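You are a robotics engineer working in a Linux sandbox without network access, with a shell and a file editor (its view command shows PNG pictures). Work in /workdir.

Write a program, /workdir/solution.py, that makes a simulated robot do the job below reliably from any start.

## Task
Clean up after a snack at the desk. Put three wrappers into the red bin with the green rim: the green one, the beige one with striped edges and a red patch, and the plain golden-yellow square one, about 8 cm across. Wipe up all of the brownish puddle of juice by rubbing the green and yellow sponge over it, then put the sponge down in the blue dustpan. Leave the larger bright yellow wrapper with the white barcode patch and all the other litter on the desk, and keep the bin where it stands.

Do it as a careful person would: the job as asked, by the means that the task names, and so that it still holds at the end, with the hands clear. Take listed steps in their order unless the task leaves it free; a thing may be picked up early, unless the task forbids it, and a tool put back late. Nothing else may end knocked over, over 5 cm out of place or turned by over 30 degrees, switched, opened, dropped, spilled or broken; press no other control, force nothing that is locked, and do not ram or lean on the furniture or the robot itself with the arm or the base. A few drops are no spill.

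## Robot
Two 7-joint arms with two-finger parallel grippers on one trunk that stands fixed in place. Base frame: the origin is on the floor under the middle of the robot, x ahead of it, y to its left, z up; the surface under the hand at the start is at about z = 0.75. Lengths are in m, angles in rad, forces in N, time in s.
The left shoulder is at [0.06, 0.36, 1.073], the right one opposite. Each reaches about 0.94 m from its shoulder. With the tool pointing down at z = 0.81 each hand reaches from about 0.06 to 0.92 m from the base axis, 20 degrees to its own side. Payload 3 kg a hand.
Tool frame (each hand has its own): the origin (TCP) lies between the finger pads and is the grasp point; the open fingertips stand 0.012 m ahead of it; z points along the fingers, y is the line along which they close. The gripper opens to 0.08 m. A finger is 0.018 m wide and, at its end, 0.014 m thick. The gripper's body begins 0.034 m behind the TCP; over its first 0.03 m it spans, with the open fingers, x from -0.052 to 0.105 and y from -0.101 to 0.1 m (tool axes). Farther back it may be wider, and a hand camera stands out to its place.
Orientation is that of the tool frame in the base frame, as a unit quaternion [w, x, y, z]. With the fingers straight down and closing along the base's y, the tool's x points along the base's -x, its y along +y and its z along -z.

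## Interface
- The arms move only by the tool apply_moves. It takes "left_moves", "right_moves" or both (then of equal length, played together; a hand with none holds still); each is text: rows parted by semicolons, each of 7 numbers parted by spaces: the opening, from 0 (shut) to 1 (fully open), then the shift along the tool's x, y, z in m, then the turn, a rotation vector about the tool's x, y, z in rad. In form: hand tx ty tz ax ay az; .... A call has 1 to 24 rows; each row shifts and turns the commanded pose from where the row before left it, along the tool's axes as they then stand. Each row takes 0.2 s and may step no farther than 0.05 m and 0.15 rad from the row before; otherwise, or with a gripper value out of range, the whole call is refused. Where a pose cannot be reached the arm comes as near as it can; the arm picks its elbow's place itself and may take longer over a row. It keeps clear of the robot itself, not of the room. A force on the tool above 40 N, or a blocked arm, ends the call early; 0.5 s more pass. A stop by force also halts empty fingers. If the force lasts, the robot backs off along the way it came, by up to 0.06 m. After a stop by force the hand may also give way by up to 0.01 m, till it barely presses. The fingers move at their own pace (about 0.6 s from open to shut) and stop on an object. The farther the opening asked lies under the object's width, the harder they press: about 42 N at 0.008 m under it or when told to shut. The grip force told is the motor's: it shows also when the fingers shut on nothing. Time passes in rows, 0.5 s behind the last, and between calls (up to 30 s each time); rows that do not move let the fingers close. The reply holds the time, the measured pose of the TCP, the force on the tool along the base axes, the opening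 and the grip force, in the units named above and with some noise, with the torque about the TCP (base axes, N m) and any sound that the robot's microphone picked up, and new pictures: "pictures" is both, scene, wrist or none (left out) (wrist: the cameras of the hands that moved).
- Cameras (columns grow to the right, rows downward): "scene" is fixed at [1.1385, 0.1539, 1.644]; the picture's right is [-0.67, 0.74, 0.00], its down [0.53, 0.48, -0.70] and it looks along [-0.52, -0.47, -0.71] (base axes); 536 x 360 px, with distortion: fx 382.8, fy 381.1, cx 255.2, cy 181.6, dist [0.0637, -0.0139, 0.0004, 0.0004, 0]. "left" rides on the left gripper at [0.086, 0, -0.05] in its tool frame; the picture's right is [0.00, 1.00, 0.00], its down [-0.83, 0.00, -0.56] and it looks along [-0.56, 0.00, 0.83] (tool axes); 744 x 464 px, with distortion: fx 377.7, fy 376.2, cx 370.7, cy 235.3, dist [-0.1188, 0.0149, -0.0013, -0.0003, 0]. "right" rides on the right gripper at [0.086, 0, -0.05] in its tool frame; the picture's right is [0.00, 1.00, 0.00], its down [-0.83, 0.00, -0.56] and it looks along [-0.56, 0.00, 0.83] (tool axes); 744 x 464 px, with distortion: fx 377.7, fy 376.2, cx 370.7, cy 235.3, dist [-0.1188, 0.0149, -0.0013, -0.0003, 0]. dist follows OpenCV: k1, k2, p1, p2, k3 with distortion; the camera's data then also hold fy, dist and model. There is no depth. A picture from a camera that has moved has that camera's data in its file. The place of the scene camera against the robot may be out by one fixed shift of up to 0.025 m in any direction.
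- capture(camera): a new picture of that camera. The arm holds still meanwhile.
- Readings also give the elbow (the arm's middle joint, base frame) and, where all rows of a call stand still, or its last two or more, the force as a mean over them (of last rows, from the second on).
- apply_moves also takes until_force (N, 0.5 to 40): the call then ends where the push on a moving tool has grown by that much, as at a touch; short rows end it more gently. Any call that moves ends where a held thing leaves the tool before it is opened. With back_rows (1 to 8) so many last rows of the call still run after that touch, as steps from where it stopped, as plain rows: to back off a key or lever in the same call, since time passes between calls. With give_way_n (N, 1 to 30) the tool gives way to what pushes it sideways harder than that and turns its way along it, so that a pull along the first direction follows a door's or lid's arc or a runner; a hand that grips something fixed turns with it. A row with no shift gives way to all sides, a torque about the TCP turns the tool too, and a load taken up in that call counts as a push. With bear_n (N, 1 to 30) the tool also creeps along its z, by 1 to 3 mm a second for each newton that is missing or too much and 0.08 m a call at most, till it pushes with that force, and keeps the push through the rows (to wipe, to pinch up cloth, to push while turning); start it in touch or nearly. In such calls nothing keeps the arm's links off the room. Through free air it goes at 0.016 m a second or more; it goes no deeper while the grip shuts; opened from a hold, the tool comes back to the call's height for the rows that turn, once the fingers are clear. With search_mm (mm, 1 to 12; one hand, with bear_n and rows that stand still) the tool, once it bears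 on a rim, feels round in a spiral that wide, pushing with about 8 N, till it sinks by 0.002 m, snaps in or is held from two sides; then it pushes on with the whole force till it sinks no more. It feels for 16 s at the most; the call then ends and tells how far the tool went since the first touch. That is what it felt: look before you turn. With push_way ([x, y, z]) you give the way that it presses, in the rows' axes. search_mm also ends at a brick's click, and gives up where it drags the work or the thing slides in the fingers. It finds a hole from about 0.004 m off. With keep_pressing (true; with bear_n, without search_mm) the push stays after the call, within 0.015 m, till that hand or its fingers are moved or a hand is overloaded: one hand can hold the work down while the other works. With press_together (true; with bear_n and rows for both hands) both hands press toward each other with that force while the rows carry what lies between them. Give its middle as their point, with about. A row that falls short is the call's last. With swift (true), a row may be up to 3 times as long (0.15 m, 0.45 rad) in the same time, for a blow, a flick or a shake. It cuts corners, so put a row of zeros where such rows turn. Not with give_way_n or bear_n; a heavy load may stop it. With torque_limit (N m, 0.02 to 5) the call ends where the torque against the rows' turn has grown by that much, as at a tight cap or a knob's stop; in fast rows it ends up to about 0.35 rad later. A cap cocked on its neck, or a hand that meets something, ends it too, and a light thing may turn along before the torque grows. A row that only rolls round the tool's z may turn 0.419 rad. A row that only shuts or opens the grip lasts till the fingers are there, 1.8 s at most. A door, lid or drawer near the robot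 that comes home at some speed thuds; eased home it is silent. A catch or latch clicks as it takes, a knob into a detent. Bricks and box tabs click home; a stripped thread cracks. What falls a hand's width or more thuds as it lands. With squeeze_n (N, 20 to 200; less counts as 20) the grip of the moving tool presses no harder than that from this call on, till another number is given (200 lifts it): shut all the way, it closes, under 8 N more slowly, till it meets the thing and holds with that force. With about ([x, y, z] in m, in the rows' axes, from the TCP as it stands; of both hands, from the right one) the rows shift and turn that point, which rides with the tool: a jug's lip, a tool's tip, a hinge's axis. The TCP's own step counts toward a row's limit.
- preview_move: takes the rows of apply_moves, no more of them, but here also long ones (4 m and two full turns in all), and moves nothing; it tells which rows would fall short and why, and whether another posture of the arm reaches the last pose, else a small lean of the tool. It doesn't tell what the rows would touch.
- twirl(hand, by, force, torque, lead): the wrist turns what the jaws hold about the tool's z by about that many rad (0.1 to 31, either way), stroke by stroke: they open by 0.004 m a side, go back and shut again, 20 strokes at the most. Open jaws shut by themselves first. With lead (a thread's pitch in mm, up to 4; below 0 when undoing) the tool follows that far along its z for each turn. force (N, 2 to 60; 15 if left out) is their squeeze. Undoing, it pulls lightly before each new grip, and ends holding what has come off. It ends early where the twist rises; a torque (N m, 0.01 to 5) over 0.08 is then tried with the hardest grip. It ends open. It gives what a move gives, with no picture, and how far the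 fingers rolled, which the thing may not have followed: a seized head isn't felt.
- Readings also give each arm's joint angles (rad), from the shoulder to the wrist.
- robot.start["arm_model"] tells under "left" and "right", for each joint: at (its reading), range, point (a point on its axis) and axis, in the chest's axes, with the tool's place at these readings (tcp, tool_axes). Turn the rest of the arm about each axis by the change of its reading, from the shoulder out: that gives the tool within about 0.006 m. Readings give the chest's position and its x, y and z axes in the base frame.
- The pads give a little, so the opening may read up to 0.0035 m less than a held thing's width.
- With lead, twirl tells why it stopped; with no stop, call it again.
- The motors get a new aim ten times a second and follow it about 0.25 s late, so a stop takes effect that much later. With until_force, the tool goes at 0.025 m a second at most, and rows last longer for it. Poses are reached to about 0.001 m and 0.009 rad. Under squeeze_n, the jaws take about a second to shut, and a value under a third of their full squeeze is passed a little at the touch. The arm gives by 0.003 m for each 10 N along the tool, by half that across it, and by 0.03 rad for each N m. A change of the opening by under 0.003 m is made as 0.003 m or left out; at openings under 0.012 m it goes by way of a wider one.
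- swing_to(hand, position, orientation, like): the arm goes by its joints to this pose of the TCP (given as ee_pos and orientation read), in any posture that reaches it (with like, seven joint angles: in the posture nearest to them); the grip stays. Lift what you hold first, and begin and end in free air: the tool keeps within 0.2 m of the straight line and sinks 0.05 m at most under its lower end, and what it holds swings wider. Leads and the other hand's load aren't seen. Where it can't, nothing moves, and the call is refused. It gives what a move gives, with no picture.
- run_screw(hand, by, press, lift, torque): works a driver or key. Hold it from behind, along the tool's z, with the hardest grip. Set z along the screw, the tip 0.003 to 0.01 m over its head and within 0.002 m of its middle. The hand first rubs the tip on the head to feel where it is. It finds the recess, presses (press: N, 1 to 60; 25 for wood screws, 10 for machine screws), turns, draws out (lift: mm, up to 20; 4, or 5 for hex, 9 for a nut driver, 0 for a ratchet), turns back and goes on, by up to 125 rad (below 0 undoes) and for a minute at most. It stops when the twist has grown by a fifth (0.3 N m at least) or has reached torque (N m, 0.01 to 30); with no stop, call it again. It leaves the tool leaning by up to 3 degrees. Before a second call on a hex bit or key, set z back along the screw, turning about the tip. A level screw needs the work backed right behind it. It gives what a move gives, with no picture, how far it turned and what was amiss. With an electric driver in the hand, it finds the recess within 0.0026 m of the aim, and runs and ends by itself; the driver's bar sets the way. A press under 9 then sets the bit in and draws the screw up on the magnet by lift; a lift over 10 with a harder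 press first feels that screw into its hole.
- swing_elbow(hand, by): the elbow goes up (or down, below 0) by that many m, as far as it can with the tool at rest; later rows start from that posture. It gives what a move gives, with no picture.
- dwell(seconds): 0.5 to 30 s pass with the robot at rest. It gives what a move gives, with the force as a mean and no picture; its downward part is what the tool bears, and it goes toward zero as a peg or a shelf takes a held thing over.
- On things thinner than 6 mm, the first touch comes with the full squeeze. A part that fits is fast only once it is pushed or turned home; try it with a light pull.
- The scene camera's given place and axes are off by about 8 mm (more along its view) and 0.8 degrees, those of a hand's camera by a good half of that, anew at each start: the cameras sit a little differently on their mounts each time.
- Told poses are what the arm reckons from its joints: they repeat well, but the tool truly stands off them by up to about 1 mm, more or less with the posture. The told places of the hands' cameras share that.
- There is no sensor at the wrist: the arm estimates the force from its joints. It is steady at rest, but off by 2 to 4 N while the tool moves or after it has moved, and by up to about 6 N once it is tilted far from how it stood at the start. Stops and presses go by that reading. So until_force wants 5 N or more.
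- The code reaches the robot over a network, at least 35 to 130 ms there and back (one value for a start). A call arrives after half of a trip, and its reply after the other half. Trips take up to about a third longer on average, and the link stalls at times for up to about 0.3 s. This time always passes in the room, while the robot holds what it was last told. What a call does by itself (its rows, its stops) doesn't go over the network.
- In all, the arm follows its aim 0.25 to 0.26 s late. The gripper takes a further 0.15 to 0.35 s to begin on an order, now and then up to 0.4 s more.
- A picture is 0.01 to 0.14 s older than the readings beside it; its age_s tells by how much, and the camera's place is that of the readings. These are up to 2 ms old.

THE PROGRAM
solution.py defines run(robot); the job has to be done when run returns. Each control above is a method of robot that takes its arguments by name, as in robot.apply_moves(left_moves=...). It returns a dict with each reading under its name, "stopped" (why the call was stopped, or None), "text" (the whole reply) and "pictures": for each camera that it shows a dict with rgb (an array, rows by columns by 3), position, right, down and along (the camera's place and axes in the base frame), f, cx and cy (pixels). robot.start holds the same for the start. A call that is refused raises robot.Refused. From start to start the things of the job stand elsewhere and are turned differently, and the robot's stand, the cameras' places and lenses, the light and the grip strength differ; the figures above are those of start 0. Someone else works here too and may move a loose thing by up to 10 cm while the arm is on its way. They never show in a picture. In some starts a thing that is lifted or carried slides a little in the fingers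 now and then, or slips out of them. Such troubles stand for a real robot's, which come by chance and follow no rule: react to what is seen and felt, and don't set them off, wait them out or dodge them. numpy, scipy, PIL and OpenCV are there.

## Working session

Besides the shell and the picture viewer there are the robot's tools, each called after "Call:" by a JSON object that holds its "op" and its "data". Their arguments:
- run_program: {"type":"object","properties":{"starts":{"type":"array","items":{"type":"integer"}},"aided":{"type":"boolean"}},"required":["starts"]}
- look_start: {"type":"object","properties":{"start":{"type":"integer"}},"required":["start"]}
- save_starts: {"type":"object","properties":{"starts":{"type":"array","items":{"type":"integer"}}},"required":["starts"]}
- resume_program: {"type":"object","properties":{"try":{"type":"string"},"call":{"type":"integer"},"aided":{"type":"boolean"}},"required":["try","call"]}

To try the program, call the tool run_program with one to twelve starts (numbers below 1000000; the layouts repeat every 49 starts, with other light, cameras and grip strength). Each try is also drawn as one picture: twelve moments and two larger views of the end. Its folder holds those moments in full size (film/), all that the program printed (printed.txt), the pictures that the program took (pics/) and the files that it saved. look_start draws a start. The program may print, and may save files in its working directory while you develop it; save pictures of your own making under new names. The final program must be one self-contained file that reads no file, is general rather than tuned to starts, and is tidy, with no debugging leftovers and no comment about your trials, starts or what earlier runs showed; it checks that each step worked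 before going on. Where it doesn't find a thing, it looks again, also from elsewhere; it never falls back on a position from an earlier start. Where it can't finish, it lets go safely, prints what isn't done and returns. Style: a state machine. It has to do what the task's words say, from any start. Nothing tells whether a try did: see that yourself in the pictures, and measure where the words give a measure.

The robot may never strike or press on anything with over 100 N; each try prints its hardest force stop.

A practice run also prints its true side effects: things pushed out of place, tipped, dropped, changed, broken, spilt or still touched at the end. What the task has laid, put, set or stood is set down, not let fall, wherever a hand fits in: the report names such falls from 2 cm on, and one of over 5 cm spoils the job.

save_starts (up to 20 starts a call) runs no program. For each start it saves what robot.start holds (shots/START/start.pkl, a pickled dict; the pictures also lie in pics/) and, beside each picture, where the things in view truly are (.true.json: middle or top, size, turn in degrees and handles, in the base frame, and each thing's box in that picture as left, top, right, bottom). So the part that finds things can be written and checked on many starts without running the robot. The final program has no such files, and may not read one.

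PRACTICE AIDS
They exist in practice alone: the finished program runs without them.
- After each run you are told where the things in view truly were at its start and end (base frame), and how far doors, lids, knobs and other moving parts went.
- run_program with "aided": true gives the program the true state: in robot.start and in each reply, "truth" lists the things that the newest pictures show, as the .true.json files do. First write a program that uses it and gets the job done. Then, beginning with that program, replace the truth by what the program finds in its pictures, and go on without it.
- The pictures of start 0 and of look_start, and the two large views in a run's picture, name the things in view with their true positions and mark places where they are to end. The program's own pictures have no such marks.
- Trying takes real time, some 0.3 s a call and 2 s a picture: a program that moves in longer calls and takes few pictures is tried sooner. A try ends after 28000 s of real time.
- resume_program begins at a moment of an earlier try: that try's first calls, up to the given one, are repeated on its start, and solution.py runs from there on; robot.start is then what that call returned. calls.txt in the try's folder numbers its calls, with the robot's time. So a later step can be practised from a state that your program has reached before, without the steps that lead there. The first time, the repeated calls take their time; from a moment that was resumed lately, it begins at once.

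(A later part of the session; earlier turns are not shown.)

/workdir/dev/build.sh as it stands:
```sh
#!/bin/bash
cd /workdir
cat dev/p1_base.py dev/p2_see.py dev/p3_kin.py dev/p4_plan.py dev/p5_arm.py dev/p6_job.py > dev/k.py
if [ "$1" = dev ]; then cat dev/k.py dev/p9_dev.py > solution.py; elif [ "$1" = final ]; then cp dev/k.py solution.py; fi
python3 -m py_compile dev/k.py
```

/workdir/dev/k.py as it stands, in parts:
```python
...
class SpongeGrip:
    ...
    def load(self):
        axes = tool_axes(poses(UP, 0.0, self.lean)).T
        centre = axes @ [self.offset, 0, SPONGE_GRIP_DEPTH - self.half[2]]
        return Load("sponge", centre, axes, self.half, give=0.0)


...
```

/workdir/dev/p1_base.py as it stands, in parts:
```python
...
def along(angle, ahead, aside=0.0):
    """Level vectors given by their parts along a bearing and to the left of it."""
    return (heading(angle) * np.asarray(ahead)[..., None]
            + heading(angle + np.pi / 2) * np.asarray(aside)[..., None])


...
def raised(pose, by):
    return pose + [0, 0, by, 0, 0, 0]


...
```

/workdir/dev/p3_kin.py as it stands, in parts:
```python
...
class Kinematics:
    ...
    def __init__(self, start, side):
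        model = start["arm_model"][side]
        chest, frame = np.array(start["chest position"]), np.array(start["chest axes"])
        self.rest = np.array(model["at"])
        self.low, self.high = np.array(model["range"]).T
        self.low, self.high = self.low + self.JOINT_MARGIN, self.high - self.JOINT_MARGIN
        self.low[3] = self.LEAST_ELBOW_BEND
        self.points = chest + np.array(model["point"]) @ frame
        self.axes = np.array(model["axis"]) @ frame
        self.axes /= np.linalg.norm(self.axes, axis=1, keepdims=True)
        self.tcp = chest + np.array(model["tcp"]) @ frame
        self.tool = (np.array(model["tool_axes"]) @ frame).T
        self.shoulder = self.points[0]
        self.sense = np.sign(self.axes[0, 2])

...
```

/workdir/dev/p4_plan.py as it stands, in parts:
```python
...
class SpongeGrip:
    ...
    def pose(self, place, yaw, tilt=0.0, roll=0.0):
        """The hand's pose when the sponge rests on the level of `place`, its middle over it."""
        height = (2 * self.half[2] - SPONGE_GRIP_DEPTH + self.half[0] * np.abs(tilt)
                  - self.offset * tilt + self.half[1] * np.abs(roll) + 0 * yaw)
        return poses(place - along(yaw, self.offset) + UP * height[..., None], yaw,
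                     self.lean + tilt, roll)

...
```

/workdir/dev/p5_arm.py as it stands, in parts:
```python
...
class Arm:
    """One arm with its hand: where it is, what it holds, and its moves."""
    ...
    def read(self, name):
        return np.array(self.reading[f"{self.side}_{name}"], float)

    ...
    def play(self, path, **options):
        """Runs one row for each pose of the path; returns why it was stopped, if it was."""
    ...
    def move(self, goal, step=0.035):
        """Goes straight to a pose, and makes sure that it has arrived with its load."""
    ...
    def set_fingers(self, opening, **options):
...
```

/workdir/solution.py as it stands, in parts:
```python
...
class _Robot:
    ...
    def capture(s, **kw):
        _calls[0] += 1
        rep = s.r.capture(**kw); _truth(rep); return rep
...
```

View /workdir/runs/017_start1008/film.png

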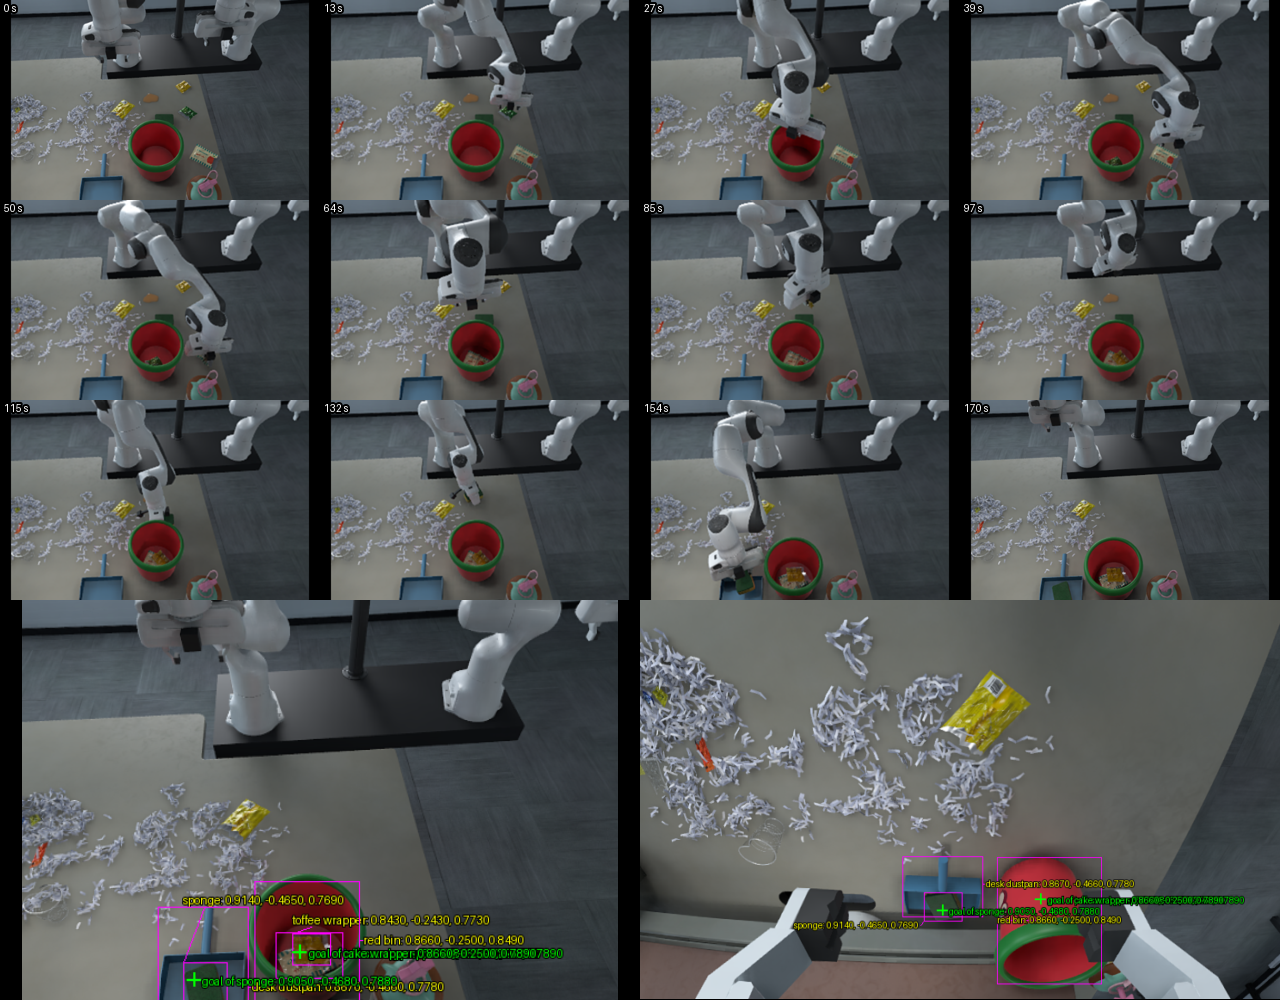

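```bash
cd /workdir; for s in 1000 989 1001; do echo == $s; grep -n -E -B3 -A2 "TRUTH red bin|TROUBLE|passed" runs/017_start$s/log.txt | cut -c1-230 | head -48; done
```

```text
== 1000
141-STOW_SPONGE sponge t181
142-  plan_stow r cost 4.1 [0.898 -0.575 0.787 0.133 0.387 -0.006] {'x': 0.002, 'y': -0.022, 'tilt': 0.168, 'roll': -0.057} 0.4s
143-      TRUTH toffee wrapper [0.775 -0.279 0.768] -> [0.843 -0.276 0.767]
144:      TRUTH red bin [0.747 -0.279 0.849] -> [0.822 -0.294 0.849]
145-      TRUTH pea snack wrapper [0.726 -0.253 0.758] -> [0.787 -0.288 0.758]
146-      TRUTH cake wrapper [0.736 -0.281 0.763] -> [0.814 -0.303 0.763]
== 989
111-   #59 t124.0 r n9 [0.444 -0.222 0.795 2.032 0.219 -0.437] F [2 0 -2] w0.0452 g5 clr 60/99/99 q [0.1 0.3 0.3 2.6 -1.2 0.6 -0.5]  
112-   #60 t126.6 r n14 [0.444 -0.221 0.775 2.034 0.217 -0.429] F [2 0 2] w0.0452 g6 clr 40/99/99 q [0.1 0.4 0.3 2.5 -1.3 0.6 -0.5] {'until_force': 5.0} stopped in row 10: touch
113-   #61 t132.0 r n24 [0.441 -0.209 0.767 2.029 0.224 -0.420] F [8 1 14] w0.0460 g8 clr 32/99/99 q [0.1 0.4 0.3 2.5 -1.3 0.6 -0.4] {'bear_n': 6.0} 
114:   #62 t135.1 r n24 [0.423 -0.217 0.766 2.031 0.204 -0.440] F [1 -0 7] w0.0456 g6 clr 31/99/99 q [0.1 0.4 0.3 2.6 -1.3 0.6 -0.4] {'bear_n': 6.0} stopped in row 13: passed its limit at 54 N 
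115-   #63 t140.5 r n24 [0.442 -0.205 0.765 2.037 0.222 -0.429] F [14 2 16] w0.0448 g3 clr 30/99/99 q [0.2 0.4 0.3 2.5 -1.3 0.6 -0.4] {'bear_n': 6.0} 
116:   #64 t141.7 r n24 [0.454 -0.202 0.766 2.034 0.208 -0.428] F [1 -1 4] w0.0445 g6 clr 31/99/99 q [0.2 0.4 0.3 2.5 -1.2 0.6 -0.5] {'bear_n': 6.0} stopped in row 4: passed its limit at 47 N 
117-   #65 t142.9 r n3 [0.453 -0.202 0.794 2.036 0.208 -0.428] F [1 0 -2] w0.0445 g6 clr 60/99/99 q [0.1 0.3 0.3 2.5 -1.1 0.6 -0.6]  
118-CHECK_PUDDLE puddle t143
== 1001
45-   #24 t55.7 r n3 [0.865 -0.064 0.803 -0.214 0.438 -0.096] F [2 2 0] w0.0016 g18 clr 0/38/44 q [0.4 1.3 0.0 0.8 -0.4 0.7 0.8]  
46-DISCARD_WRAPPER beige wrapper t56
47-  plan_drop r cost 0.3 [0.821 -0.260 0.942 -0.283 0.111 -0.027] {'ahead': 0.114, 'aside': 0.005, 'x': 0.0, 'y': -0.003, 'z': -0.039} 0.4s
48:      TRUTH red bin [0.830 -0.262 0.849] -> [0.832 -0.360 0.849]
49-      TRUTH pea snack wrapper [0.861 -0.253 0.760] -> [0.863 -0.350 0.760]
50-      TRUTH green bin ring [0.830 -0.262 0.938] -> [0.832 -0.360 0.938]
--
52-      TRUTH green bin ring [0.832 -0.360 0.938] -> [0.832 -0.357 0.939]
53-   #26 t61.5 r n6 [0.823 -0.257 0.966 -0.282 0.130 -0.022] F [-1 2 33] w0.0016 g19 clr 43/99/99 q [0.0 0.8 0.1 1.3 -0.2 1.0 0.5]  
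54-      TRUTH green bin ring [0.832 -0.357 0.939] -> [0.831 -0.360 0.938]
55:   #27 t62.3 r n2 [0.824 -0.256 0.967 -0.282 0.127 -0.030] F [-2 3 9] w0.0016 g19 clr 45/99/99 q [0.1 0.8 0.1 1.3 -0.2 1.0 0.5]  stopped in row 2: passed its limit at 52 N 
56:!! TROUBLE discard_wrapper Trouble('the arm was stopped: stopped in row 2 (right hand): the force on the tool passed its limit at 52 N (the readings are from after the stop); the commanded pose is now the measured one')
57-RECOVER beige wrapper t62
58-   #28 t63.5 r n3 [0.824 -0.258 0.985 -0.282 0.125 -0.030] F [3 -1 -1] w0.0016 g18 clr 63/99/99 q [0.1 0.7 0.1 1.2 -0.2 1.1 0.5]  
--
84-  plan_drop r cost 0.2 [0.832 -0.260 0.937 0.159 0.005 0.025] {'ahead': 0.008, 'aside': 0.024, 'x': -0.002, 'y': 0.001, 'z': -0.038} 0.4s
85-   #43 t95.7 r n10 [0.699 -0.182 1.047 0.166 0.004 0.022] F [1 -0 1] w0.0016 g18 clr 99/99/99 q [0.0 0.4 0.3 1.6 -0.1 1.1 0.2]  
86-   #44 t97.4 r n5 [0.832 -0.260 1.017 0.158 0.010 0.023] F [2 1 -0] w0.0016 g19 clr 93/99/99 q [0.0 0.9 0.2 0.9 -0.1 1.4 0.0]  
87:   #45 t99.5 r n6 [0.835 -0.257 0.967 0.160 0.028 0.030] F [0 -1 4] w0.0016 g18 clr 45/99/99 q [0.0 0.9 0.2 1.0 -0.1 1.2 0.0]  stopped in row 6: passed its limit at 42 N 
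88:!! TROUBLE discard_wrapper Trouble('the arm was stopped: stopped in row 6 (right hand): the force on the tool passed its limit at 42 N (the readings are from after the stop); the commanded pose is now the measured one')
89-RECOVER beige wrapper t100
90-   #46 t100.7 r n3 [0.835 -0.257 0.984 0.160 0.026 0.032] F [-0 0 1] w0.0016 g19 clr 63/99/99 q [0.0 0.9 0.2 1.0 -0.1 1.3 0.0]  
--
116-  plan_drop r cost 0.2 [0.830 -0.260 0.938 0.793 0.046 0.008] {'ahead': 0.039, 'aside': -0.027, 'x': -0.003, 'y': 0.001, 'z': -0.036} 0.4s
117-   #61 t131.5 r n9 [0.724 -0.151 1.048 1.049 0.004 0.014] F [1 -1 -2] w0.0016 g18 clr 99/99/99 q [0.0 0.5 0.4 1.5 -0.2 1.2 -0.6]  
118-   #62 t133.9 r n5 [0.830 -0.260 1.019 0.795 0.043 0.005] F [1 -1 0] w0.0016 g19 clr 93/99/99 q [-0.0 0.8 0.3 1.0 -0.2 1.3 -0.6]  
119:   #63 t135.9 r n6 [0.833 -0.256 0.967 0.787 0.075 0.007] F [-0 -2 6] w0.0016 g19 clr 43/99/99 q [-0.0 0.8 0.3 1.1 -0.2 1.1 -0.6]  stopped in row 6: passed its limit at 40 N 
120:!! TROUBLE discard_wrapper Trouble('the arm was stopped: stopped in row 6 (right hand): the force on the tool passed its limit at 40 N (the readings are from after the stop); the commanded pose is now the measured one')
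121-RECOVER beige wrapper t136
122-   #64 t137.1 r n3 [0.833 -0.256 0.984 0.787 0.073 0.011] F [0 -0 -0] w0.0016 g19 clr 61/99/99 q [-0.0 0.8 0.3 1.1 -0.2 1.2 -0.6]  
--
145-  plan_drop r cost 0.3 [0.832 -0.261 0.941 0.501 0.117 0.070] {'ahead': 0.136, 'aside': 0.006, 'x': 0.0, 'y': 0.002, 'z': -0.033} 0.4s
146-   #77 t166.8 r n11 [0.685 -0.168 1.021 0.483 0.004 0.001] F [1 -1 -0] w0.0016 g18 clr 82/99/99 q [0.1 0.4 0.2 1.7 -0.1 1.1 -0.1]  
147-   #78 t168.5 r n5 [0.831 -0.261 1.022 0.498 0.118 0.071] F [2 -2 -1] w0.0016 g18 clr 96/99/99 q [0.0 0.7 0.2 1.1 -0.1 1.1 -0.3]  
148:      TRUTH red bin [0.830 -0.360 0.849] -> [0.831 -0.358 0.851]
149-      TRUTH green bin ring [0.830 -0.360 0.938] -> [0.831 -0.356 0.940]
150-   #79 t170.3 r n6 [0.833 -0.257 0.965 0.509 0.137 0.079] F [-2 3 34] w0.0016 g19 clr 44/99/99 q [0.0 0.8 0.2 1.2 -0.1 1.0 -0.4]  
151:      TRUTH red bin [0.831 -0.358 0.851] -> [0.830 -0.361 0.849]
152-      TRUTH green bin ring [0.831 -0.356 0.940] -> [0.830 -0.360 0.938]
153:   #80 t171.3 r n2 [0.835 -0.258 0.967 0.509 0.134 0.080] F [3 -0 5] w0.0016 g18 clr 45/99/99 q [0.0 0.8 0.2 1.2 -0.1 1.0 -0.4]  stopped in row 2: passed its limit at 48 N 
154:!! TROUBLE discard_wrapper Trouble('the arm was stopped: stopped in row 2 (right hand): the force on the tool passed its limit at 48 N (the readings are from after the stop); the commanded pose is now the measured one')
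155-RECOVER golden wrapper t171
156-   #81 t172.4 r n3 [0.835 -0.259 0.984 0.509 0.128 0.079] F [2 -0 -2] w0.0016 g18 clr 62/99/99 q [0.0 0.8 0.2 1.2 -0.1 1.0 -0.4]  
--
185-      TRUTH green bin ring [0.830 -0.361 0.938] -> [0.831 -0.357 0.940]
186-   #98 t206.3 r n6 [0.833 -0.259 0.965 -0.401 0.037 0.011] F [-5 3 39] w0.0004 g31 clr 44/99/99 q [0.1 0.9 0.1 1.0 -0.1 1.2 0.6]  
187-      TRUTH green bin ring [0.831 -0.357 0.940] -> [0.830 -0.361 0.939]
188:   #99 t207.1 r n2 [0.834 -0.260 0.966 -0.405 0.037 0.011] F [2 -1 6] w0.0004 g31 clr 45/99/99 q [0.1 0.9 0.1 1.0 -0.1 1.2 0.6]  stopped in row 2: passed its limit at 55 N 
```

```bash
cd /workdir; sed -n 32,52p runs/017_start1001/log.txt | cut -c1-230; sed -n 140,156p runs/017_start1000/log.txt | cut -c1-230;  sed -n 98,130p runs/017_start989/log.txt | cut -c1-230; cat runs/017_start1001/printed.txt | cut -c1-200
```

```text
PINCH_WRAPPER beige wrapper t36
  plan_pinch r cost 4.0 [0.861 -0.063 0.766 -0.281 0.419 -0.121] {'lean': 0.436, 'ahead': -0.024, 'aside': 0.002} 0.4s
  plan_pinch l cost 119.5 [0.852 -0.049 0.767 -3.560 0.472 -0.210] {'lean': -0.516, 'ahead': 0.037, 'aside': -0.007} 0.3s
  plan_hover r cost 0.6 [0.845 -0.026 0.873 -0.281 0.419 -0.121] {'x': -0.016, 'y': 0.037, 'z': 0.107} 0.3s
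   #17 t41.1 r n8 [0.801 -0.032 1.003 -0.279 0.417 -0.118] F [1 0 -0] w0.0796 g0 clr 85/99/99 q [0.5 0.8 -0.0 1.2 -0.4 0.9 0.9]  
   #18 t43.9 r n7 [0.846 -0.025 0.874 -0.279 0.421 -0.120] F [0 1 1] w0.0796 g0 clr 27/99/99 q [0.5 1.1 -0.0 0.9 -0.3 0.8 0.9]  
  LOOK #19 right eye [0.75 0.00 0.88] | beige[0.890 -0.071] e9
  plan_pinch r cost 3.9 [0.863 -0.064 0.766 -0.213 0.436 -0.094] {'lean': 0.446, 'ahead': -0.023, 'aside': 0.001} 0.4s
   #20 t46.2 r n3 [0.813 -0.014 0.796 -0.218 0.439 -0.101] F [0 0 -0] w0.0796 g0 clr 42/95/99 q [0.5 1.1 -0.0 1.1 -0.5 0.6 1.0]  
   #21 t47.6 r n4 [0.864 -0.064 0.796 -0.209 0.430 -0.092] F [-1 2 -1] w0.0796 g0 clr 6/38/44 q [0.4 1.3 0.0 0.8 -0.4 0.7 0.8]  
   #22 t50.3 r n16 [0.864 -0.064 0.767 -0.210 0.443 -0.093] F [2 1 -0] w0.0796 g0 clr 12/34/41 q [0.4 1.4 0.0 0.7 -0.4 0.7 0.8] {'until_force': 5.0} stopped in row 11: touch
      TRUTH cake wrapper [0.882 -0.072 0.753] -> [0.887 -0.064 0.765]
   #23 t54.6 r n2 [0.866 -0.064 0.767 -0.214 0.444 -0.098] F [0 -2 4] w0.0016 g19 clr 11/35/40 q [0.4 1.4 0.0 0.6 -0.4 0.7 0.8] {'bear_n': 4, 'squeeze_n': 20} 
   #24 t55.7 r n3 [0.865 -0.064 0.803 -0.214 0.438 -0.096] F [2 2 0] w0.0016 g18 clr 0/38/44 q [0.4 1.3 0.0 0.8 -0.4 0.7 0.8]  
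DISCARD_WRAPPER beige wrapper t56
  plan_drop r cost 0.3 [0.821 -0.260 0.942 -0.283 0.111 -0.027] {'ahead': 0.114, 'aside': 0.005, 'x': 0.0, 'y': -0.003, 'z': -0.039} 0.4s
      TRUTH red bin [0.830 -0.262 0.849] -> [0.832 -0.360 0.849]
      TRUTH pea snack wrapper [0.861 -0.253 0.760] -> [0.863 -0.350 0.760]
      TRUTH green bin ring [0.830 -0.262 0.938] -> [0.832 -0.360 0.938]
   #25 t59.7 r n15 [0.822 -0.260 1.022 -0.282 0.114 -0.024] F [1 0 0] w0.0016 g19 clr 91/99/99 q [0.0 0.7 0.2 1.2 -0.2 1.1 0.5]  
      TRUTH green bin ring [0.832 -0.360 0.938] -> [0.832 -0.357 0.939]
  DEBUG (np.int64(0), np.int64(0), np.int64(1032))
STOW_SPONGE sponge t181
  plan_stow r cost 4.1 [0.898 -0.575 0.787 0.133 0.387 -0.006] {'x': 0.002, 'y': -0.022, 'tilt': 0.168, 'roll': -0.057} 0.4s
      TRUTH toffee wrapper [0.775 -0.279 0.768] -> [0.843 -0.276 0.767]
      TRUTH red bin [0.747 -0.279 0.849] -> [0.822 -0.294 0.849]
      TRUTH pea snack wrapper [0.726 -0.253 0.758] -> [0.787 -0.288 0.758]
      TRUTH cake wrapper [0.736 -0.281 0.763] -> [0.814 -0.303 0.763]
      TRUTH green bin ring [0.747 -0.279 0.938] -> [0.822 -0.294 0.938]
   #80 t187.3 r n24 [0.848 -0.542 0.857 0.148 0.319 -0.013] F [-2 -0 2] w0.0451 g6 clr 38/57/46 q [-0.6 1.1 0.6 1.2 -0.6 0.7 -0.1]  
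   #81 t188.5 r n3 [0.898 -0.574 0.857 0.133 0.386 -0.005] F [-2 -0 -0] w0.0451 g5 clr 32/63/60 q [-0.5 1.3 0.6 0.8 -0.6 0.8 -0.2]  
   #82 t189.7 r n3 [0.897 -0.575 0.799 0.133 0.388 -0.009] F [-0 -1 4] w0.0451 g5 clr 16/35/27 q [-0.5 1.4 0.6 0.6 -0.6 0.8 -0.3]  
   #83 t193.1 r n13 [0.896 -0.574 0.777 0.135 0.388 -0.006] F [0 2 6] w0.0451 g6 clr 0/25/23 q [-0.3 1.5 0.2 0.5 -0.1 0.8 -0.4] {'until_force': 5.0} 
      TRUTH desk dustpan [0.879 -0.613 0.778] -> [0.878 -0.609 0.778]
   #84 t194.6 r n2 [0.897 -0.575 0.776 0.133 0.386 -0.005] F [1 1 2] w0.0743 g0 clr 0/26/23 q [-0.3 1.5 0.2 0.5 -0.1 0.8 -0.4]  
   #85 t195.8 r n3 [0.897 -0.575 0.810 0.133 0.386 -0.005] F [-0 -0 1] w0.0743 g0 clr 14/34/32 q [-0.4 1.3 0.2 0.7 -0.1 0.7 -0.4]  
CHECK_DUSTPAN sponge t196
  plan_look r cost 0.6 [0.800 -0.552 1.004 -0.028 -0.080 -0.074] {'ahead': -0.078, 'aside': -0.076, 'further': 1.055} 0.3s
  plan_sponge_grip l cost 3.5 [0.607 -0.189 0.776 -1.600 0.067 -0.482] {'roll': 0.081, 'lean': 0.48, 'offset': 0.015} 0.3s
  plan_hover r cost 0.8 [0.573 -0.156 0.890 1.554 0.082 -0.347] {'x': -0.034, 'y': 0.03, 'z': 0.114} 0.3s
   #51 t110.3 r n16 [0.545 -0.242 0.968 1.558 0.086 -0.345] F [3 -1 -2] w0.0802 g0 clr 63/99/99 q [-0.1 0.0 0.4 2.3 -0.5 0.9 -0.9]  
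   #52 t112.1 r n6 [0.575 -0.157 0.889 1.551 0.080 -0.349] F [2 0 -1] w0.0802 g0 clr 25/99/99 q [0.0 0.4 0.4 2.1 -0.7 0.9 -0.6]  
  LOOK #53 right eye [0.57 -0.22 0.97] | sponge[0.608 -0.206] e4, puddle[0.449 -0.234]
  plan_sponge_grip r cost 4.7 [0.611 -0.193 0.776 1.568 0.090 -0.480] {'roll': -0.092, 'lean': -0.48, 'offset': -0.013} 0.3s
   #54 t114.4 r n4 [0.542 -0.124 0.848 1.569 0.091 -0.477] F [2 -1 -2] w0.0802 g0 clr 65/99/99 q [0.2 0.5 0.4 2.1 -0.8 1.0 -0.4]  
   #55 t116.3 r n6 [0.611 -0.194 0.806 1.568 0.089 -0.484] F [2 -0 -1] w0.0802 g0 clr 1/79/78 q [0.1 0.6 0.3 2.0 -0.9 0.9 -0.5]  
   #56 t118.5 r n8 [0.611 -0.192 0.776 1.568 0.091 -0.486] F [2 -0 -1] w0.0802 g0 clr 0/72/74 q [0.1 0.7 0.3 1.9 -0.9 0.9 -0.5] {'until_force': 5.0} 
   #57 t119.9 r n2 [0.611 -0.193 0.777 1.566 0.085 -0.477] F [2 -1 1] w0.0452 g6 clr 0/71/72 q [0.1 0.7 0.3 1.9 -0.9 0.9 -0.5] {'squeeze_n': 200} 
   #58 t121.1 r n3 [0.611 -0.193 0.816 1.566 0.085 -0.477] F [2 -0 -2] w0.0452 g5 clr 0/83/82 q [0.1 0.6 0.3 2.0 -0.9 0.9 -0.6]  
WIPE puddle t121
  plan_wipe r cost 0.8 [0.444 -0.222 0.776 2.034 0.215 -0.429] {} 0.4s
   #59 t124.0 r n9 [0.444 -0.222 0.795 2.032 0.219 -0.437] F [2 0 -2] w0.0452 g5 clr 60/99/99 q [0.1 0.3 0.3 2.6 -1.2 0.6 -0.5]  
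   #60 t126.6 r n14 [0.444 -0.221 0.775 2.034 0.217 -0.429] F [2 0 2] w0.0452 g6 clr 40/99/99 q [0.1 0.4 0.3 2.5 -1.3 0.6 -0.5] {'until_force': 5.0} stopped in row 10: touch
   #61 t132.0 r n24 [0.441 -0.209 0.767 2.029 0.224 -0.420] F [8 1 14] w0.0460 g8 clr 32/99/99 q [0.1 0.4 0.3 2.5 -1.3 0.6 -0.4] {'bear_n': 6.0} 
   #62 t135.1 r n24 [0.423 -0.217 0.766 2.031 0.204 -0.440] F [1 -0 7] w0.0456 g6 clr 31/99/99 q [0.1 0.4 0.3 2.6 -1.3 0.6 -0.4] {'bear_n': 6.0} stopped in row 13: passed its limit at 54 N 
   #63 t140.5 r n24 [0.442 -0.205 0.765 2.037 0.222 -0.429] F [14 2 16] w0.0448 g3 clr 30/99/99 q [0.2 0.4 0.3 2.5 -1.3 0.6 -0.4] {'bear_n': 6.0} 
   #64 t141.7 r n24 [0.454 -0.202 0.766 2.034 0.208 -0.428] F [1 -1 4] w0.0445 g6 clr 31/99/99 q [0.2 0.4 0.3 2.5 -1.2 0.6 -0.5] {'bear_n': 6.0} stopped in row 4: passed its limit at 47 N 
   #65 t142.9 r n3 [0.453 -0.202 0.794 2.036 0.208 -0.428] F [1 0 -2] w0.0445 g6 clr 60/99/99 q [0.1 0.3 0.3 2.5 -1.1 0.6 -0.6]  
CHECK_PUDDLE puddle t143
  plan_look r cost 0.2 [0.512 -0.206 0.871 0.426 -0.208 -0.086] {'ahead': -0.225, 'aside': 0.008, 'further': 0.996} 0.3s
   #66 t147.2 r n17 [0.512 -0.205 0.872 0.426 -0.209 -0.086] F [0 -1 -2] w0.0445 g6 clr 69/99/99 q [-0.0 0.2 0.3 2.3 -0.1 0.8 0.0]  
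  LOOK #67 right eye [0.45 -0.24 0.94] | large[0.513 -0.380] e15 part
  plan_look r cost 0.0 [0.529 -0.188 0.871 0.412 -0.215 -0.101] {'ahead': -0.237, 'aside': -0.006, 'further': 1.0} 0.3s
   #68 t148.8 r n1 [0.529 -0.188 0.871 0.410 -0.216 -0.104] F [1 -0 -1] w0.0445 g6 clr 51/99/99 q [0.0 0.3 0.3 2.2 -0.2 0.9 0.1]  
  LOOK #69 right eye [0.46 -0.22 0.94] | 
  DEBUG (np.int64(0), np.int64(2), np.int64(1065))
STOW_SPONGE sponge t149
  plan_stow r cost 2.2 [0.831 -0.594 0.779 -2.235 0.288 0.383] {'x': -0.0, 'y': 0.0, 'tilt': 0.001, 'roll': -0.009} 0.3s
   #70 t155.6 r n24 [0.559 -0.486 0.870 -2.031 0.256 0.348] F [1 1 -0] w0.0445 g6 clr 99/99/99 q [-0.4 0.2 0.1 2.4 0.8 0.5 1.0]  
   #71 t156.6 r n2 [0.560 -0.512 0.871 -2.232 0.284 0.384] F [1 1 0] w0.0445 g6 clr 99/99/99 q [-0.4 0.3 0.0 2.3 0.9 0.6 1.1]  
   #72 t159.1 r n9 [0.831 -0.595 0.850 -2.236 0.284 0.381] F [1 1 0] w0.0445 g6 clr 64/99/99 q [-0.4 1.1 -0.0 1.0 0.6 1.0 1.6]  
DISCARD_WRAPPER: the arm was stopped: stopped in row 2 (right hand): the force on the tool passed its limit at 52 N (the readings are from after the stop); the commanded pose is now the measured one
DISCARD_WRAPPER: the arm was stopped: stopped in row 6 (right hand): the force on the tool passed its limit at 42 N (the readings are from after the stop); the commanded pose is now the measured one
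DISCARD_WRAPPER: the arm was stopped: stopped in row 6 (right hand): the force on the tool passed its limit at 40 N (the readings are from after the stop); the commanded pose is now the measured one
DISCARD_WRAPPER: the arm was stopped: stopped in row 2 (right hand): the force on the tool passed its limit at 48 N (the readings are from after the stop); the commanded pose is now the measured one
DISCARD_WRAPPER: the arm was stopped: stopped in row 2 (right hand): the force on the tool passed its limit at 55 N (the readings are from after the stop); the commanded pose is now the measured one
RECOVER: the golden wrapper slipped out
Not done: the beige wrapper is not in the bin.
t=319 calls=148 cpu=32
```

```bash
cd /workdir; for s in runs/016_start0 runs/017_start986 runs/017_start988 runs/017_start989 runs/017_start1000 runs/017_start1008; do echo == $s; grep -h TRUTH $s/log.txt | grep -v "bin ring" | awk '{gsub(/[][]/," "); n=NF; dx=$(n-6)-$(n-2); dy=$(n-5)-$(n-1); if (sqrt(dx*dx+dy*dy)>0.02 && $(n-4)<0.9) print}' ; done; sed -n 1,12p runs/017_start989/calls.txt | cut -c1-150; python3 - <<'E'
import json,glob
import numpy as np
S={}
for f in glob.glob('/workdir/shots/*/pics/*scene*.true.json')+glob.glob('/workdir/shots/*/*.true.json'):
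    t=json.load(open(f)); t=t['things'] if isinstance(t,dict) else t
    for x in t:
        S.setdefault(x['name'],[]).append(x.get('size'))
for k,v in S.items():
    v=np.array([a for a in v if a is not None]); print(k,len(v),v.min(0),v.max(0))
E
```

```text
== runs/016_start0
      TRUTH pea snack wrapper  0.552 -0.058 0.806  ->  0.708 -0.120 1.020 
      TRUTH cake wrapper  0.795 -0.049 0.793  ->  0.745 0.002 1.005 
      TRUTH toffee wrapper  0.419 -0.122 0.802  ->  0.467 -0.155 1.014 
      TRUTH sponge  0.555 -0.179 0.804  ->  0.399 -0.278 0.784 
      TRUTH sponge  0.399 -0.278 0.766  ->  0.407 -0.297 0.766 
      TRUTH sponge  0.408 -0.296 0.787  ->  0.469 -0.269 0.846 
      TRUTH sponge  0.470 -0.269 0.845  ->  0.640 -0.490 0.944 
== runs/017_start986
== runs/017_start988
== runs/017_start989
== runs/017_start1000
      TRUTH toffee wrapper  0.775 -0.279 0.768  ->  0.843 -0.276 0.767 
      TRUTH red bin  0.747 -0.279 0.849  ->  0.822 -0.294 0.849 
      TRUTH pea snack wrapper  0.726 -0.253 0.758  ->  0.787 -0.288 0.758 
      TRUTH cake wrapper  0.736 -0.281 0.763  ->  0.814 -0.303 0.763 
== runs/017_start1008
      TRUTH toffee wrapper  0.777 -0.211 0.775  ->  0.843 -0.243 0.773 
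      TRUTH red bin  0.785 -0.234 0.849  ->  0.866 -0.250 0.849 
      TRUTH pea snack wrapper  0.800 -0.243 0.758  ->  0.881 -0.246 0.758 
      TRUTH cake wrapper  0.790 -0.230 0.763  ->  0.864 -0.245 0.763 
1 3.8 s apply_moves
2 7.4 s apply_moves
3 7.5 s capture
4 13.1 s apply_moves
5 13.1 s capture
6 14.9 s apply_moves
7 17.9 s apply_moves
8 22.2 s apply_moves
9 23.4 s apply_moves
10 26.8 s apply_moves
11 28.6 s apply_moves
12 30.4 s apply_moves
toffee wrapper 140 [0.073 0.083 0.014] [0.073 0.083 0.014]
red bin 140 [0.217 0.217 0.198] [0.217 0.217 0.198]
pea snack wrapper 140 [0.086 0.068 0.011] [0.086 0.068 0.011]
cake wrapper 140 [0.128 0.089 0.009] [0.128 0.089 0.009]Traceback (most recent call last):
  File "<stdin>", line 9, in <module>
    return umr_minimum(a, axis, None, out, keepdims, initial, where)
ValueError: zero-size array to reduction operation minimum which has no identity
```

```bash
cd /workdir; cat dev/layouts.py | head -30; python3 dev/layouts.py | head -60; cat dev/offline.py
```

```text
import json,glob,os,numpy as np,pickle
def table():
    L={}
    for s in sorted(int(x) for x in os.listdir('shots')):
        T=L.setdefault(s%49,{})
        for f in glob.glob(f'shots/{s}/pics/*.true.json'):
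            for x in json.load(open(f))['things']: T.setdefault(x['name'],x)
    return L
if __name__=='__main__':
    L=table(); names=set()
    for k in range(49):
        T=L[k]; names|=set(T)
        def c(n):
            return '(%.2f,%5.2f)'%tuple(T[n]['centre'][:2]) if n in T else '    --      '
        sp=T['sponge']; co=np.array(sp['corners']); d=[co[1]-co[0],co[2]-co[1]]; d=max(d,key=lambda v:np.linalg.norm(v[:2]))
        print('%2d'%k,'bin',c('red bin'),'tof',c('toffee wrapper'),'pea',c('pea snack wrapper'),'cake',c('cake wrapper'),'sp',c('sponge'),'%4d'%(np.degrees(np.arctan2(d[1],d[0]))%180),'pan',c('desk dustpan'),'%4d'%T['desk dustpan']['yaw'],'cap',c('pink star cap'))
    print(names)
 0 bin (0.77,-0.29) tof (0.42,-0.12) pea (0.55,-0.06) cake (0.79,-0.05) sp (0.56,-0.18)  167 pan (0.79,-0.57)  128 cap     --      
 1 bin (0.68,-0.25) tof (0.27,-0.08) pea (0.48,-0.07) cake (0.66, 0.02) sp (0.51,-0.20)  107 pan (0.84,-0.54) -114 cap     --      
 2 bin (0.77,-0.28) tof (0.35,-0.10) pea (0.66,-0.08) cake (0.81,-0.04) sp (0.56,-0.21)   74 pan (0.83,-0.58)  155 cap     --      
 3 bin (0.74,-0.27) tof (0.37,-0.09) pea (0.53,-0.04) cake (0.74,-0.00) sp (0.56,-0.17)   91 pan (0.87,-0.56)  -77 cap     --      
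 4 bin (0.73,-0.25) tof (0.30,-0.10) pea (0.52,-0.06) cake (0.70,-0.07) sp (0.54,-0.19)   40 pan (0.86,-0.53)   56 cap     --      
 5 bin (0.65,-0.22) tof (0.26,-0.10) pea (0.55,-0.03) cake (0.71, 0.00) sp (0.43,-0.10)  144 pan (0.69,-0.54)   97 cap     --      
 6 bin (0.93, 0.05) tof (0.63, 0.32) pea (0.76, 0.30) cake (0.92, 0.25) sp (0.72, 0.12)  105 pan (0.96,-0.27)  -89 cap     --      
 7 bin (0.70,-0.29) tof (0.44,-0.03) pea (0.56,-0.06) cake (0.77, 0.01) sp (0.47,-0.20)   16 pan (0.73,-0.62) -149 cap     --      
 8 bin (0.68,-0.25) tof (0.27,-0.09) pea (0.47,-0.04) cake (0.66,-0.02) sp (0.46,-0.23)  104 pan (0.71,-0.63)  -13 cap     --      
 9 bin (0.78,-0.25) tof (0.35,-0.04) pea (0.46, 0.02) cake (0.82,-0.02) sp (0.61,-0.20)   79 pan (0.86,-0.54)   75 cap     --      
10 bin (0.79,-0.28) tof (0.35,-0.01) pea (0.55, 0.02) cake (0.78,-0.04) sp (0.54,-0.13)    3 pan (0.80,-0.56) -156 cap     --      
11 bin (0.68,-0.25) tof (0.31, 0.03) pea (0.55,-0.04) cake (0.74,-0.01) sp (0.50,-0.18)   90 pan (0.71,-0.51)  -86 cap     --      
12 bin (0.71,-0.24) tof (0.47,-0.01) pea (0.60, 0.02) cake (0.81, 0.00) sp (0.51,-0.14)   35 pan (0.81,-0.58)  -95 cap     --      
13 bin (0.78,-0.25) tof (0.40,-0.09) pea (0.58, 0.00) cake (0.83,-0.05) sp (0.57,-0.16)  128 pan (0.82,-0.55)   53 cap     --      
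14 bin (0.75,-0.30) tof (0.33,-0.07) pea (0.53,-0.07) cake (0.83,-0.10) sp (0.51,-0.27)  103 pan (0.79,-0.59)  111 cap (0.98,-0.13)
15 bin (0.71,-0.27) tof (0.33,-0.02) pea (0.55,-0.03) cake (0.80, 0.00) sp (0.52,-0.23)   37 pan (0.80,-0.57)  -30 cap     --      
16 bin (0.78,-0.25) tof (0.39,-0.09) pea (0.74, 0.01) cake (0.87,-0.02) sp (0.58,-0.17)  131 pan (0.84,-0.54)   76 cap     --      
17 bin (0.73,-0.30) tof (0.35,-0.05) pea (0.54,-0.08) cake (0.75,-0.06) sp (0.55,-0.27)   45 pan (0.76,-0.55)  -88 cap     --      
18 bin (0.78,-0.25) tof (0.34,-0.02) pea (0.50,-0.05) cake (0.72, 0.01) sp (0.55,-0.15)   90 pan (0.80,-0.54) -164 cap     --      
19 bin (0.77,-0.28) tof (0.40,-0.15) pea (0.61,-0.02) cake (0.76,-0.03) sp (0.57,-0.20)   86 pan (0.90,-0.58)  -33 cap     --      
20 bin (0.75,-0.28) tof (0.30,-0.03) pea (0.50,-0.02) cake (0.83,-0.04) sp (0.53,-0.23)   17 pan (0.88,-0.61) -149 cap     --      
21 bin (0.83,-0.26) tof (0.43, 0.03) pea (0.60,-0.05) cake (0.88,-0.07) sp (0.60,-0.21)   18 pan (0.85,-0.56)   25 cap     --      
22 bin (0.79,-0.23) tof (0.47,-0.09) pea (0.73,-0.01) cake (0.86, 0.01) sp (0.57,-0.22)   37 pan (0.88,-0.56)  110 cap     --      
23 bin (0.71,-0.25) tof (0.33,-0.11) pea (0.62,-0.01) cake (0.83, 0.01) sp (0.44,-0.10)   84 pan (0.78,-0.52)   10 cap     --      
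24 bin (0.78,-0.25) tof (0.36,-0.12) pea (0.50, 0.02) cake (0.80, 0.01) sp (0.52,-0.11)  174 pan (0.85,-0.55)  -86 cap     --      
25 bin (0.68,-0.25) tof (0.26,-0.07) pea (0.59,-0.07) cake (0.76,-0.05) sp (0.51,-0.22)   60 pan (0.81,-0.54)  176 cap (0.93,-0.08)
26 bin (0.76,-0.26) tof (0.38,-0.03) pea (0.52,-0.02) cake (0.80,-0.03) sp (0.52,-0.15)   62 pan (0.79,-0.55)  -33 cap (0.98,-0.08)
27 bin (0.73,-0.27) tof (0.33,-0.04) pea (0.46,-0.01) cake (0.74,-0.05) sp (0.46,-0.15)  120 pan (0.82,-0.54)  167 cap     --      
28 bin (0.79,-0.23) tof (0.33,-0.04) pea (0.52,-0.04) cake (0.78,-0.00) sp (0.57,-0.17)   85 pan (0.87,-0.47)  178 cap (0.98,-0.08)
29 bin (0.76,-0.26) tof (0.42,-0.03) pea (0.66, 0.02) cake (0.85,-0.04) sp (0.58,-0.23)  104 pan (0.84,-0.52) -163 cap     --      
30 bin (0.68,-0.25) tof (0.33,-0.08) pea (0.54,-0.08) cake (0.75, 0.01) sp (0.46,-0.21)   99 pan (0.74,-0.57)   17 cap (0.93,-0.08)
31 bin (0.68,-0.25) tof (0.32,-0.01) pea (0.56,-0.04) cake (0.73, 0.01) sp (0.50,-0.21)   62 pan (0.75,-0.54)  -13 cap (0.93,-0.08)
32 bin (0.75,-0.24) tof (0.47, 0.03) pea (0.59, 0.02) cake (0.74, 0.01) sp (0.53,-0.19)   90 pan (0.79,-0.61)   74 cap (0.98,-0.08)
33 bin (0.76,-0.31) tof (0.40,-0.09) pea (0.58, 0.03) cake (0.81,-0.09) sp (0.61,-0.12)  161 pan (0.78,-0.62)   32 cap     --      
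34 bin (0.70,-0.26) tof (0.28,-0.09) pea (0.43,-0.02) cake (0.67,-0.01) sp (0.41,-0.12)  171 pan (0.71,-0.57) -178 cap (0.93,-0.08)
35 bin (0.73,-0.25) tof (0.47,-0.03) pea (0.57,-0.03) cake (0.77,-0.00) sp (0.52,-0.17)  162 pan (0.77,-0.57)   31 cap     --      
36 bin (0.71,-0.24) tof (0.44,-0.07) pea (0.57, 0.03) cake (0.75,-0.01) sp (0.53,-0.19)   90 pan (0.75,-0.58)   76 cap     --      
37 bin (0.78,-0.34) tof (0.37,-0.07) pea (0.65,-0.02) cake (0.81,-0.03) sp (0.61,-0.15)  136 pan (0.81,-0.59)   90 cap     --      
38 bin (0.66,-0.27) tof (0.27,-0.03) pea (0.51,-0.01) cake (0.66, 0.01) sp (0.45,-0.13)   67 pan (0.70,-0.56)  176 cap (0.93,-0.08)
39 bin (0.73,-0.25) tof (0.38, 0.03) pea (0.48,-0.06) cake (0.66,-0.05) sp (0.53,-0.23)   86 pan (0.80,-0.53)  155 cap     --      
40 bin (0.73,-0.25) tof (0.46, 0.01) pea (0.59,-0.07) cake (0.73,-0.00) sp (0.53,-0.22)  150 pan (0.87,-0.53) -144 cap     --      
41 bin (0.78,-0.25) tof (0.38,-0.07) pea (0.53,-0.01) cake (0.84,-0.02) sp (0.57,-0.15)  170 pan (0.79,-0.63)  173 cap     --      
42 bin (0.76,-0.28) tof (0.34,-0.03) pea (0.66, 0.01) cake (0.81, 0.01) sp (0.56,-0.14)  162 pan (0.85,-0.53) -162 cap     --      
43 bin (0.72,-0.25) tof (0.24,-0.10) pea (0.50, 0.00) cake (0.70, 0.02) sp (0.50,-0.14)   84 pan (0.77,-0.54)    0 cap (0.93,-0.08)
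44 bin (0.73,-0.25) tof (0.41,-0.07) pea (0.60,-0.01) cake (0.74, 0.01) sp (0.53,-0.16)   47 pan (0.76,-0.56)  -39 cap     --      
45 bin (0.68,-0.25) tof (0.41,-0.06) pea (0.55,-0.07) cake (0.75,-0.00) sp (0.50,-0.20)   16 pan (0.72,-0.61)  178 cap     --      
46 bin (0.78,-0.24) tof (0.34,-0.09) pea (0.52,-0.06) cake (0.69, 0.00) sp (0.57,-0.22)   34 pan (0.81,-0.58) -165 cap     --      
47 bin (0.73,-0.25) tof (0.29,-0.14) pea (0.53,-0.03) cake (0.66,-0.06) sp (0.51,-0.19)  102 pan (0.76,-0.51)   98 cap     --      
48 bin (0.80,-0.27) tof (0.41,-0.10) pea (0.47, 0.02) cake (0.83,-0.02) sp (0.58,-0.17)   93 pan (0.85,-0.53)  -90 cap     --      
{'cake wrapper', 'red bin', 'pea snack wrapper', 'desk dustpan', 'cupcake lid', 'pink star cap', 'green bin ring', 'sponge', 'wafer wrapper', 'toffee wrapper'}
import sys,os,time,pickle; sys.path.insert(0,'dev'); os.system('dev/build.sh')
from k import *; import layouts
L=layouts.table()
class R: start=pickle.load(open('shots/0/start.pkl','rb'))
class FakeArm(Arm):
    pose=None
def rect(c,yaw,h):
    d=(CHART-np.array(c[:2]))@turned(UP*yaw)[:2,:2]; return (np.abs(d)<h).all(-1)
def wafer(k):
    import cam
    sc=Scene(); sc.take_in('right',cam.load(f'shots/{k}/pics/000_right.png'),0.08)
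    if k==6: return np.array([0.67,-0.093])
    c=sc.things['large wrapper'].centre if 'large wrapper' in sc.things else np.array([0.42,-0.393])
    return np.array([min((0.42,0.47,0.52),key=lambda v:abs(v-c[0])),min((-0.393,-0.443),key=lambda v:abs(v-c[1]))])
if not os.path.exists('dev/wafer.pkl'): pickle.dump({k:wafer(k) for k in range(49)},open('dev/wafer.pkl','wb'))
W=pickle.load(open('dev/wafer.pkl','rb'))
def scene_of(k):
    T=L[k]; sc=Scene(); w=W[k]; t=sc.things
    t['bin']=Sighting(at_height(T['red bin']['centre'],BIN_TOP),0)
    t['tumbler']=Sighting(at_height(w+[0.508,0.309],CAP_HEIGHT),0)
    t['rail']=Sighting(at_height(w+[0.487,0],RAIL_TOP),0)
    y=np.radians(T['desk dustpan']['yaw']); t['dustpan']=Sighting(at_height(T['desk dustpan']['centre'],DESK)-0.05*heading(y),0,yaw=y)
    co=np.array(T['sponge']['corners']); d=max([co[1]-co[0],co[2]-co[1]],key=lambda v:np.linalg.norm(v[:2]))
    t['sponge']=Sighting(np.array(T['sponge']['centre']),0,yaw=bearing(d),half=SPONGE_HALF,mask=rect(T['sponge']['centre'],bearing(d),[0.046,0.031]))
    for n,m,h in (('green wrapper','pea snack wrapper',(0.036,0.03)),('beige wrapper','cake wrapper',(0.058,0.038)),('golden wrapper','toffee wrapper',(0.031,0.037))):
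        t[n]=Sighting(at_height(T[m]['centre'],DESK),0,mask=rect(T[m]['centre'],np.radians(T[m]['yaw']),h))
    t['large wrapper']=Sighting(at_height(w,DESK),0,mask=rect(w,-0.6,(0.07,0.04)))
    p=w+[-0.074,0.158]; t['puddle']=Sighting(at_height(p,DESK),0,mask=(((CHART-p)/[0.034,0.044])**2).sum(-1)<1)
    sc.bare=(CHART[...,1]<w[1]+0.448)&(CHART[...,1]>w[1]+0.08)&(CHART[...,0]>w[0]-0.2)&(CHART[...,0]<w[0]+0.25)
    return sc
def clr(arm,plan,sc,op=0.08,but=None):
    pts=obstacles(sc,but); P,s=arm.kinematics.solve(plan.pose[None])
    return '%.0f/%.0f'%(1000*min(.099,hand_clearance(plan.pose[None],op,pts)[0]),1000*min(.099,link_clearance(P,pts)[0]))
def fmt(plan): return '%.1f('%plan.cost+' '.join('%s%.0f'%(k[:2],v*(1000 if k in 'x y z ahead aside offset'.split() and abs(v)<0.051 else 100)) for k,v in plan.values.items())+')'
if __name__=='__main__':
  for k in [int(a) for a in sys.argv[2:]] or range(49):
    sc=scene_of(k); arms=[FakeArm(R,'right'),FakeArm(R,'left')]
    for a in arms: a.pose=a.rest
    t=time.time(); out='%2d'%k
    if 'w' in sys.argv[1]:
      for a in arms:
        p=plan_pinch(a,sc,sc.things['beige wrapper']); out+=' %s %s %s'%(a.side[0],fmt(p),clr(a,p,sc))
        if a.side=='left' or k==6: p=plan_drop(a,sc,np.array([0,0,0.02])); out+=' drop %.1f'%p.cost
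        if p.cost<3 and a.side=='right': break
    if 's' in sys.argv[1]:
        a=arms[0]; p=plan_stow(a,sc,SPONGE_HALF); out+=' stow %s %s'%(fmt(p),clr(a,p,sc,0.074,'sponge'))
        g=plan_sponge_grip(a,sc,sc.things['sponge'],SpongeGrip(SPONGE_HALF,p.values['lean'],p.values['offset'])); out+=' grip %s sk%.0f %s'%(fmt(g),100*wrapped(g.pose[3]-sc.things['sponge'].yaw,np.pi),clr(a,g,sc,but='sponge'))
        p=plan_stow(a,sc,SPONGE_HALF,SpongeGrip(SPONGE_HALF,g.values['lean'],g.values['offset'])); out+=' then %.1f'%p.cost
    print(out,'%.1fs'%(time.time()-t),flush=True)
```

```bash
cd /workdir; cat dev/build.sh; cat > dev/exp_wipe.py <<'E'

import pickle
def run(robot):
    st = robot.start
    print(list(st.keys()))
    if 'arm_model' not in st:
        st['arm_model'] = ARM_MODEL
    arm = Arm(robot, 'right'); arm.opening = 0.044
    def tr():
        t = arm.reading.get('truth'); t = t['things'] if isinstance(t, dict) else t
        s = [x for x in t if x['name'] == 'sponge']
        if not s: return 'no sponge'
        s = s[0]; c = np.array(s['corners']) if 'corners' in s else None
        return 'sponge-tcp %s sz %.4f' % (np.round(np.array(s['centre']) - arm.pose[:3], 4), s['centre'][2]), s.get('size')
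    def say(n): print(n, np.round(arm.pose, 4), np.round(arm.read('ft_force'), 1), arm.read('gripper_width'), arm.read('grasp_force'), tr(), arm.reading['stopped'])
    def rest():
        arm.reading = robot.dwell(seconds=0.5)
    say('start')
    for op in (0.038, 0.032):
        arm.set_fingers(op); say('squeeze %.3f' % op)
    goal = np.array([0.444, -0.230, 0.776, 2.034, 0.215, -0.429])
    arm.move(raised(goal, 0.02)); rest(); say('above')
    for h in (0.004, 0.002, 0, -0.002, -0.004):
        arm.play([raised(goal, h)] * 2); say('h %.3f' % h)
    angles = np.linspace(0, 4 * np.pi, 25)[1:]
    look = np.array([0.520, -0.197, 0.871, 0.426, -0.208, -0.086])
    for k, way in enumerate((1, -1, 1)):
        path = np.tile(raised(goal, -0.003), (24, 1))
        path[:, :3] += along(goal[3], 0.018 * np.cos(angles), way * 0.028 * np.sin(angles))
        if k: 
            arm.move(raised(goal, 0.02)); arm.move(raised(goal, -0.003), 0.004); rest(); say('down')
        arm.play(path); say('pass'); rest(); say('rest')
        arm.move(raised(arm.pose, 0.03), 0.015); rest(); say('up')
        arm.move(look); robot.capture(camera='right')
E
python3 - <<'E'
import pickle
m=pickle.load(open('/workdir/shots/0/start.pkl','rb'))['arm_model']
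open('/workdir/dev/armmodel.py','w').write('\nARM_MODEL = '+repr(m)+'\n')
E
cat dev/p1_base.py dev/p2_see.py dev/p3_kin.py dev/p4_plan.py dev/p5_arm.py dev/armmodel.py dev/exp_wipe.py > solution.py
```

```text
#!/bin/bash
cd /workdir
cat dev/p1_base.py dev/p2_see.py dev/p3_kin.py dev/p4_plan.py dev/p5_arm.py dev/p6_job.py > dev/k.py
if [ "$1" = dev ]; then cat dev/k.py dev/p9_dev.py > solution.py; elif [ "$1" = final ]; then cp dev/k.py solution.py; fi
python3 -m py_compile dev/k.py
```

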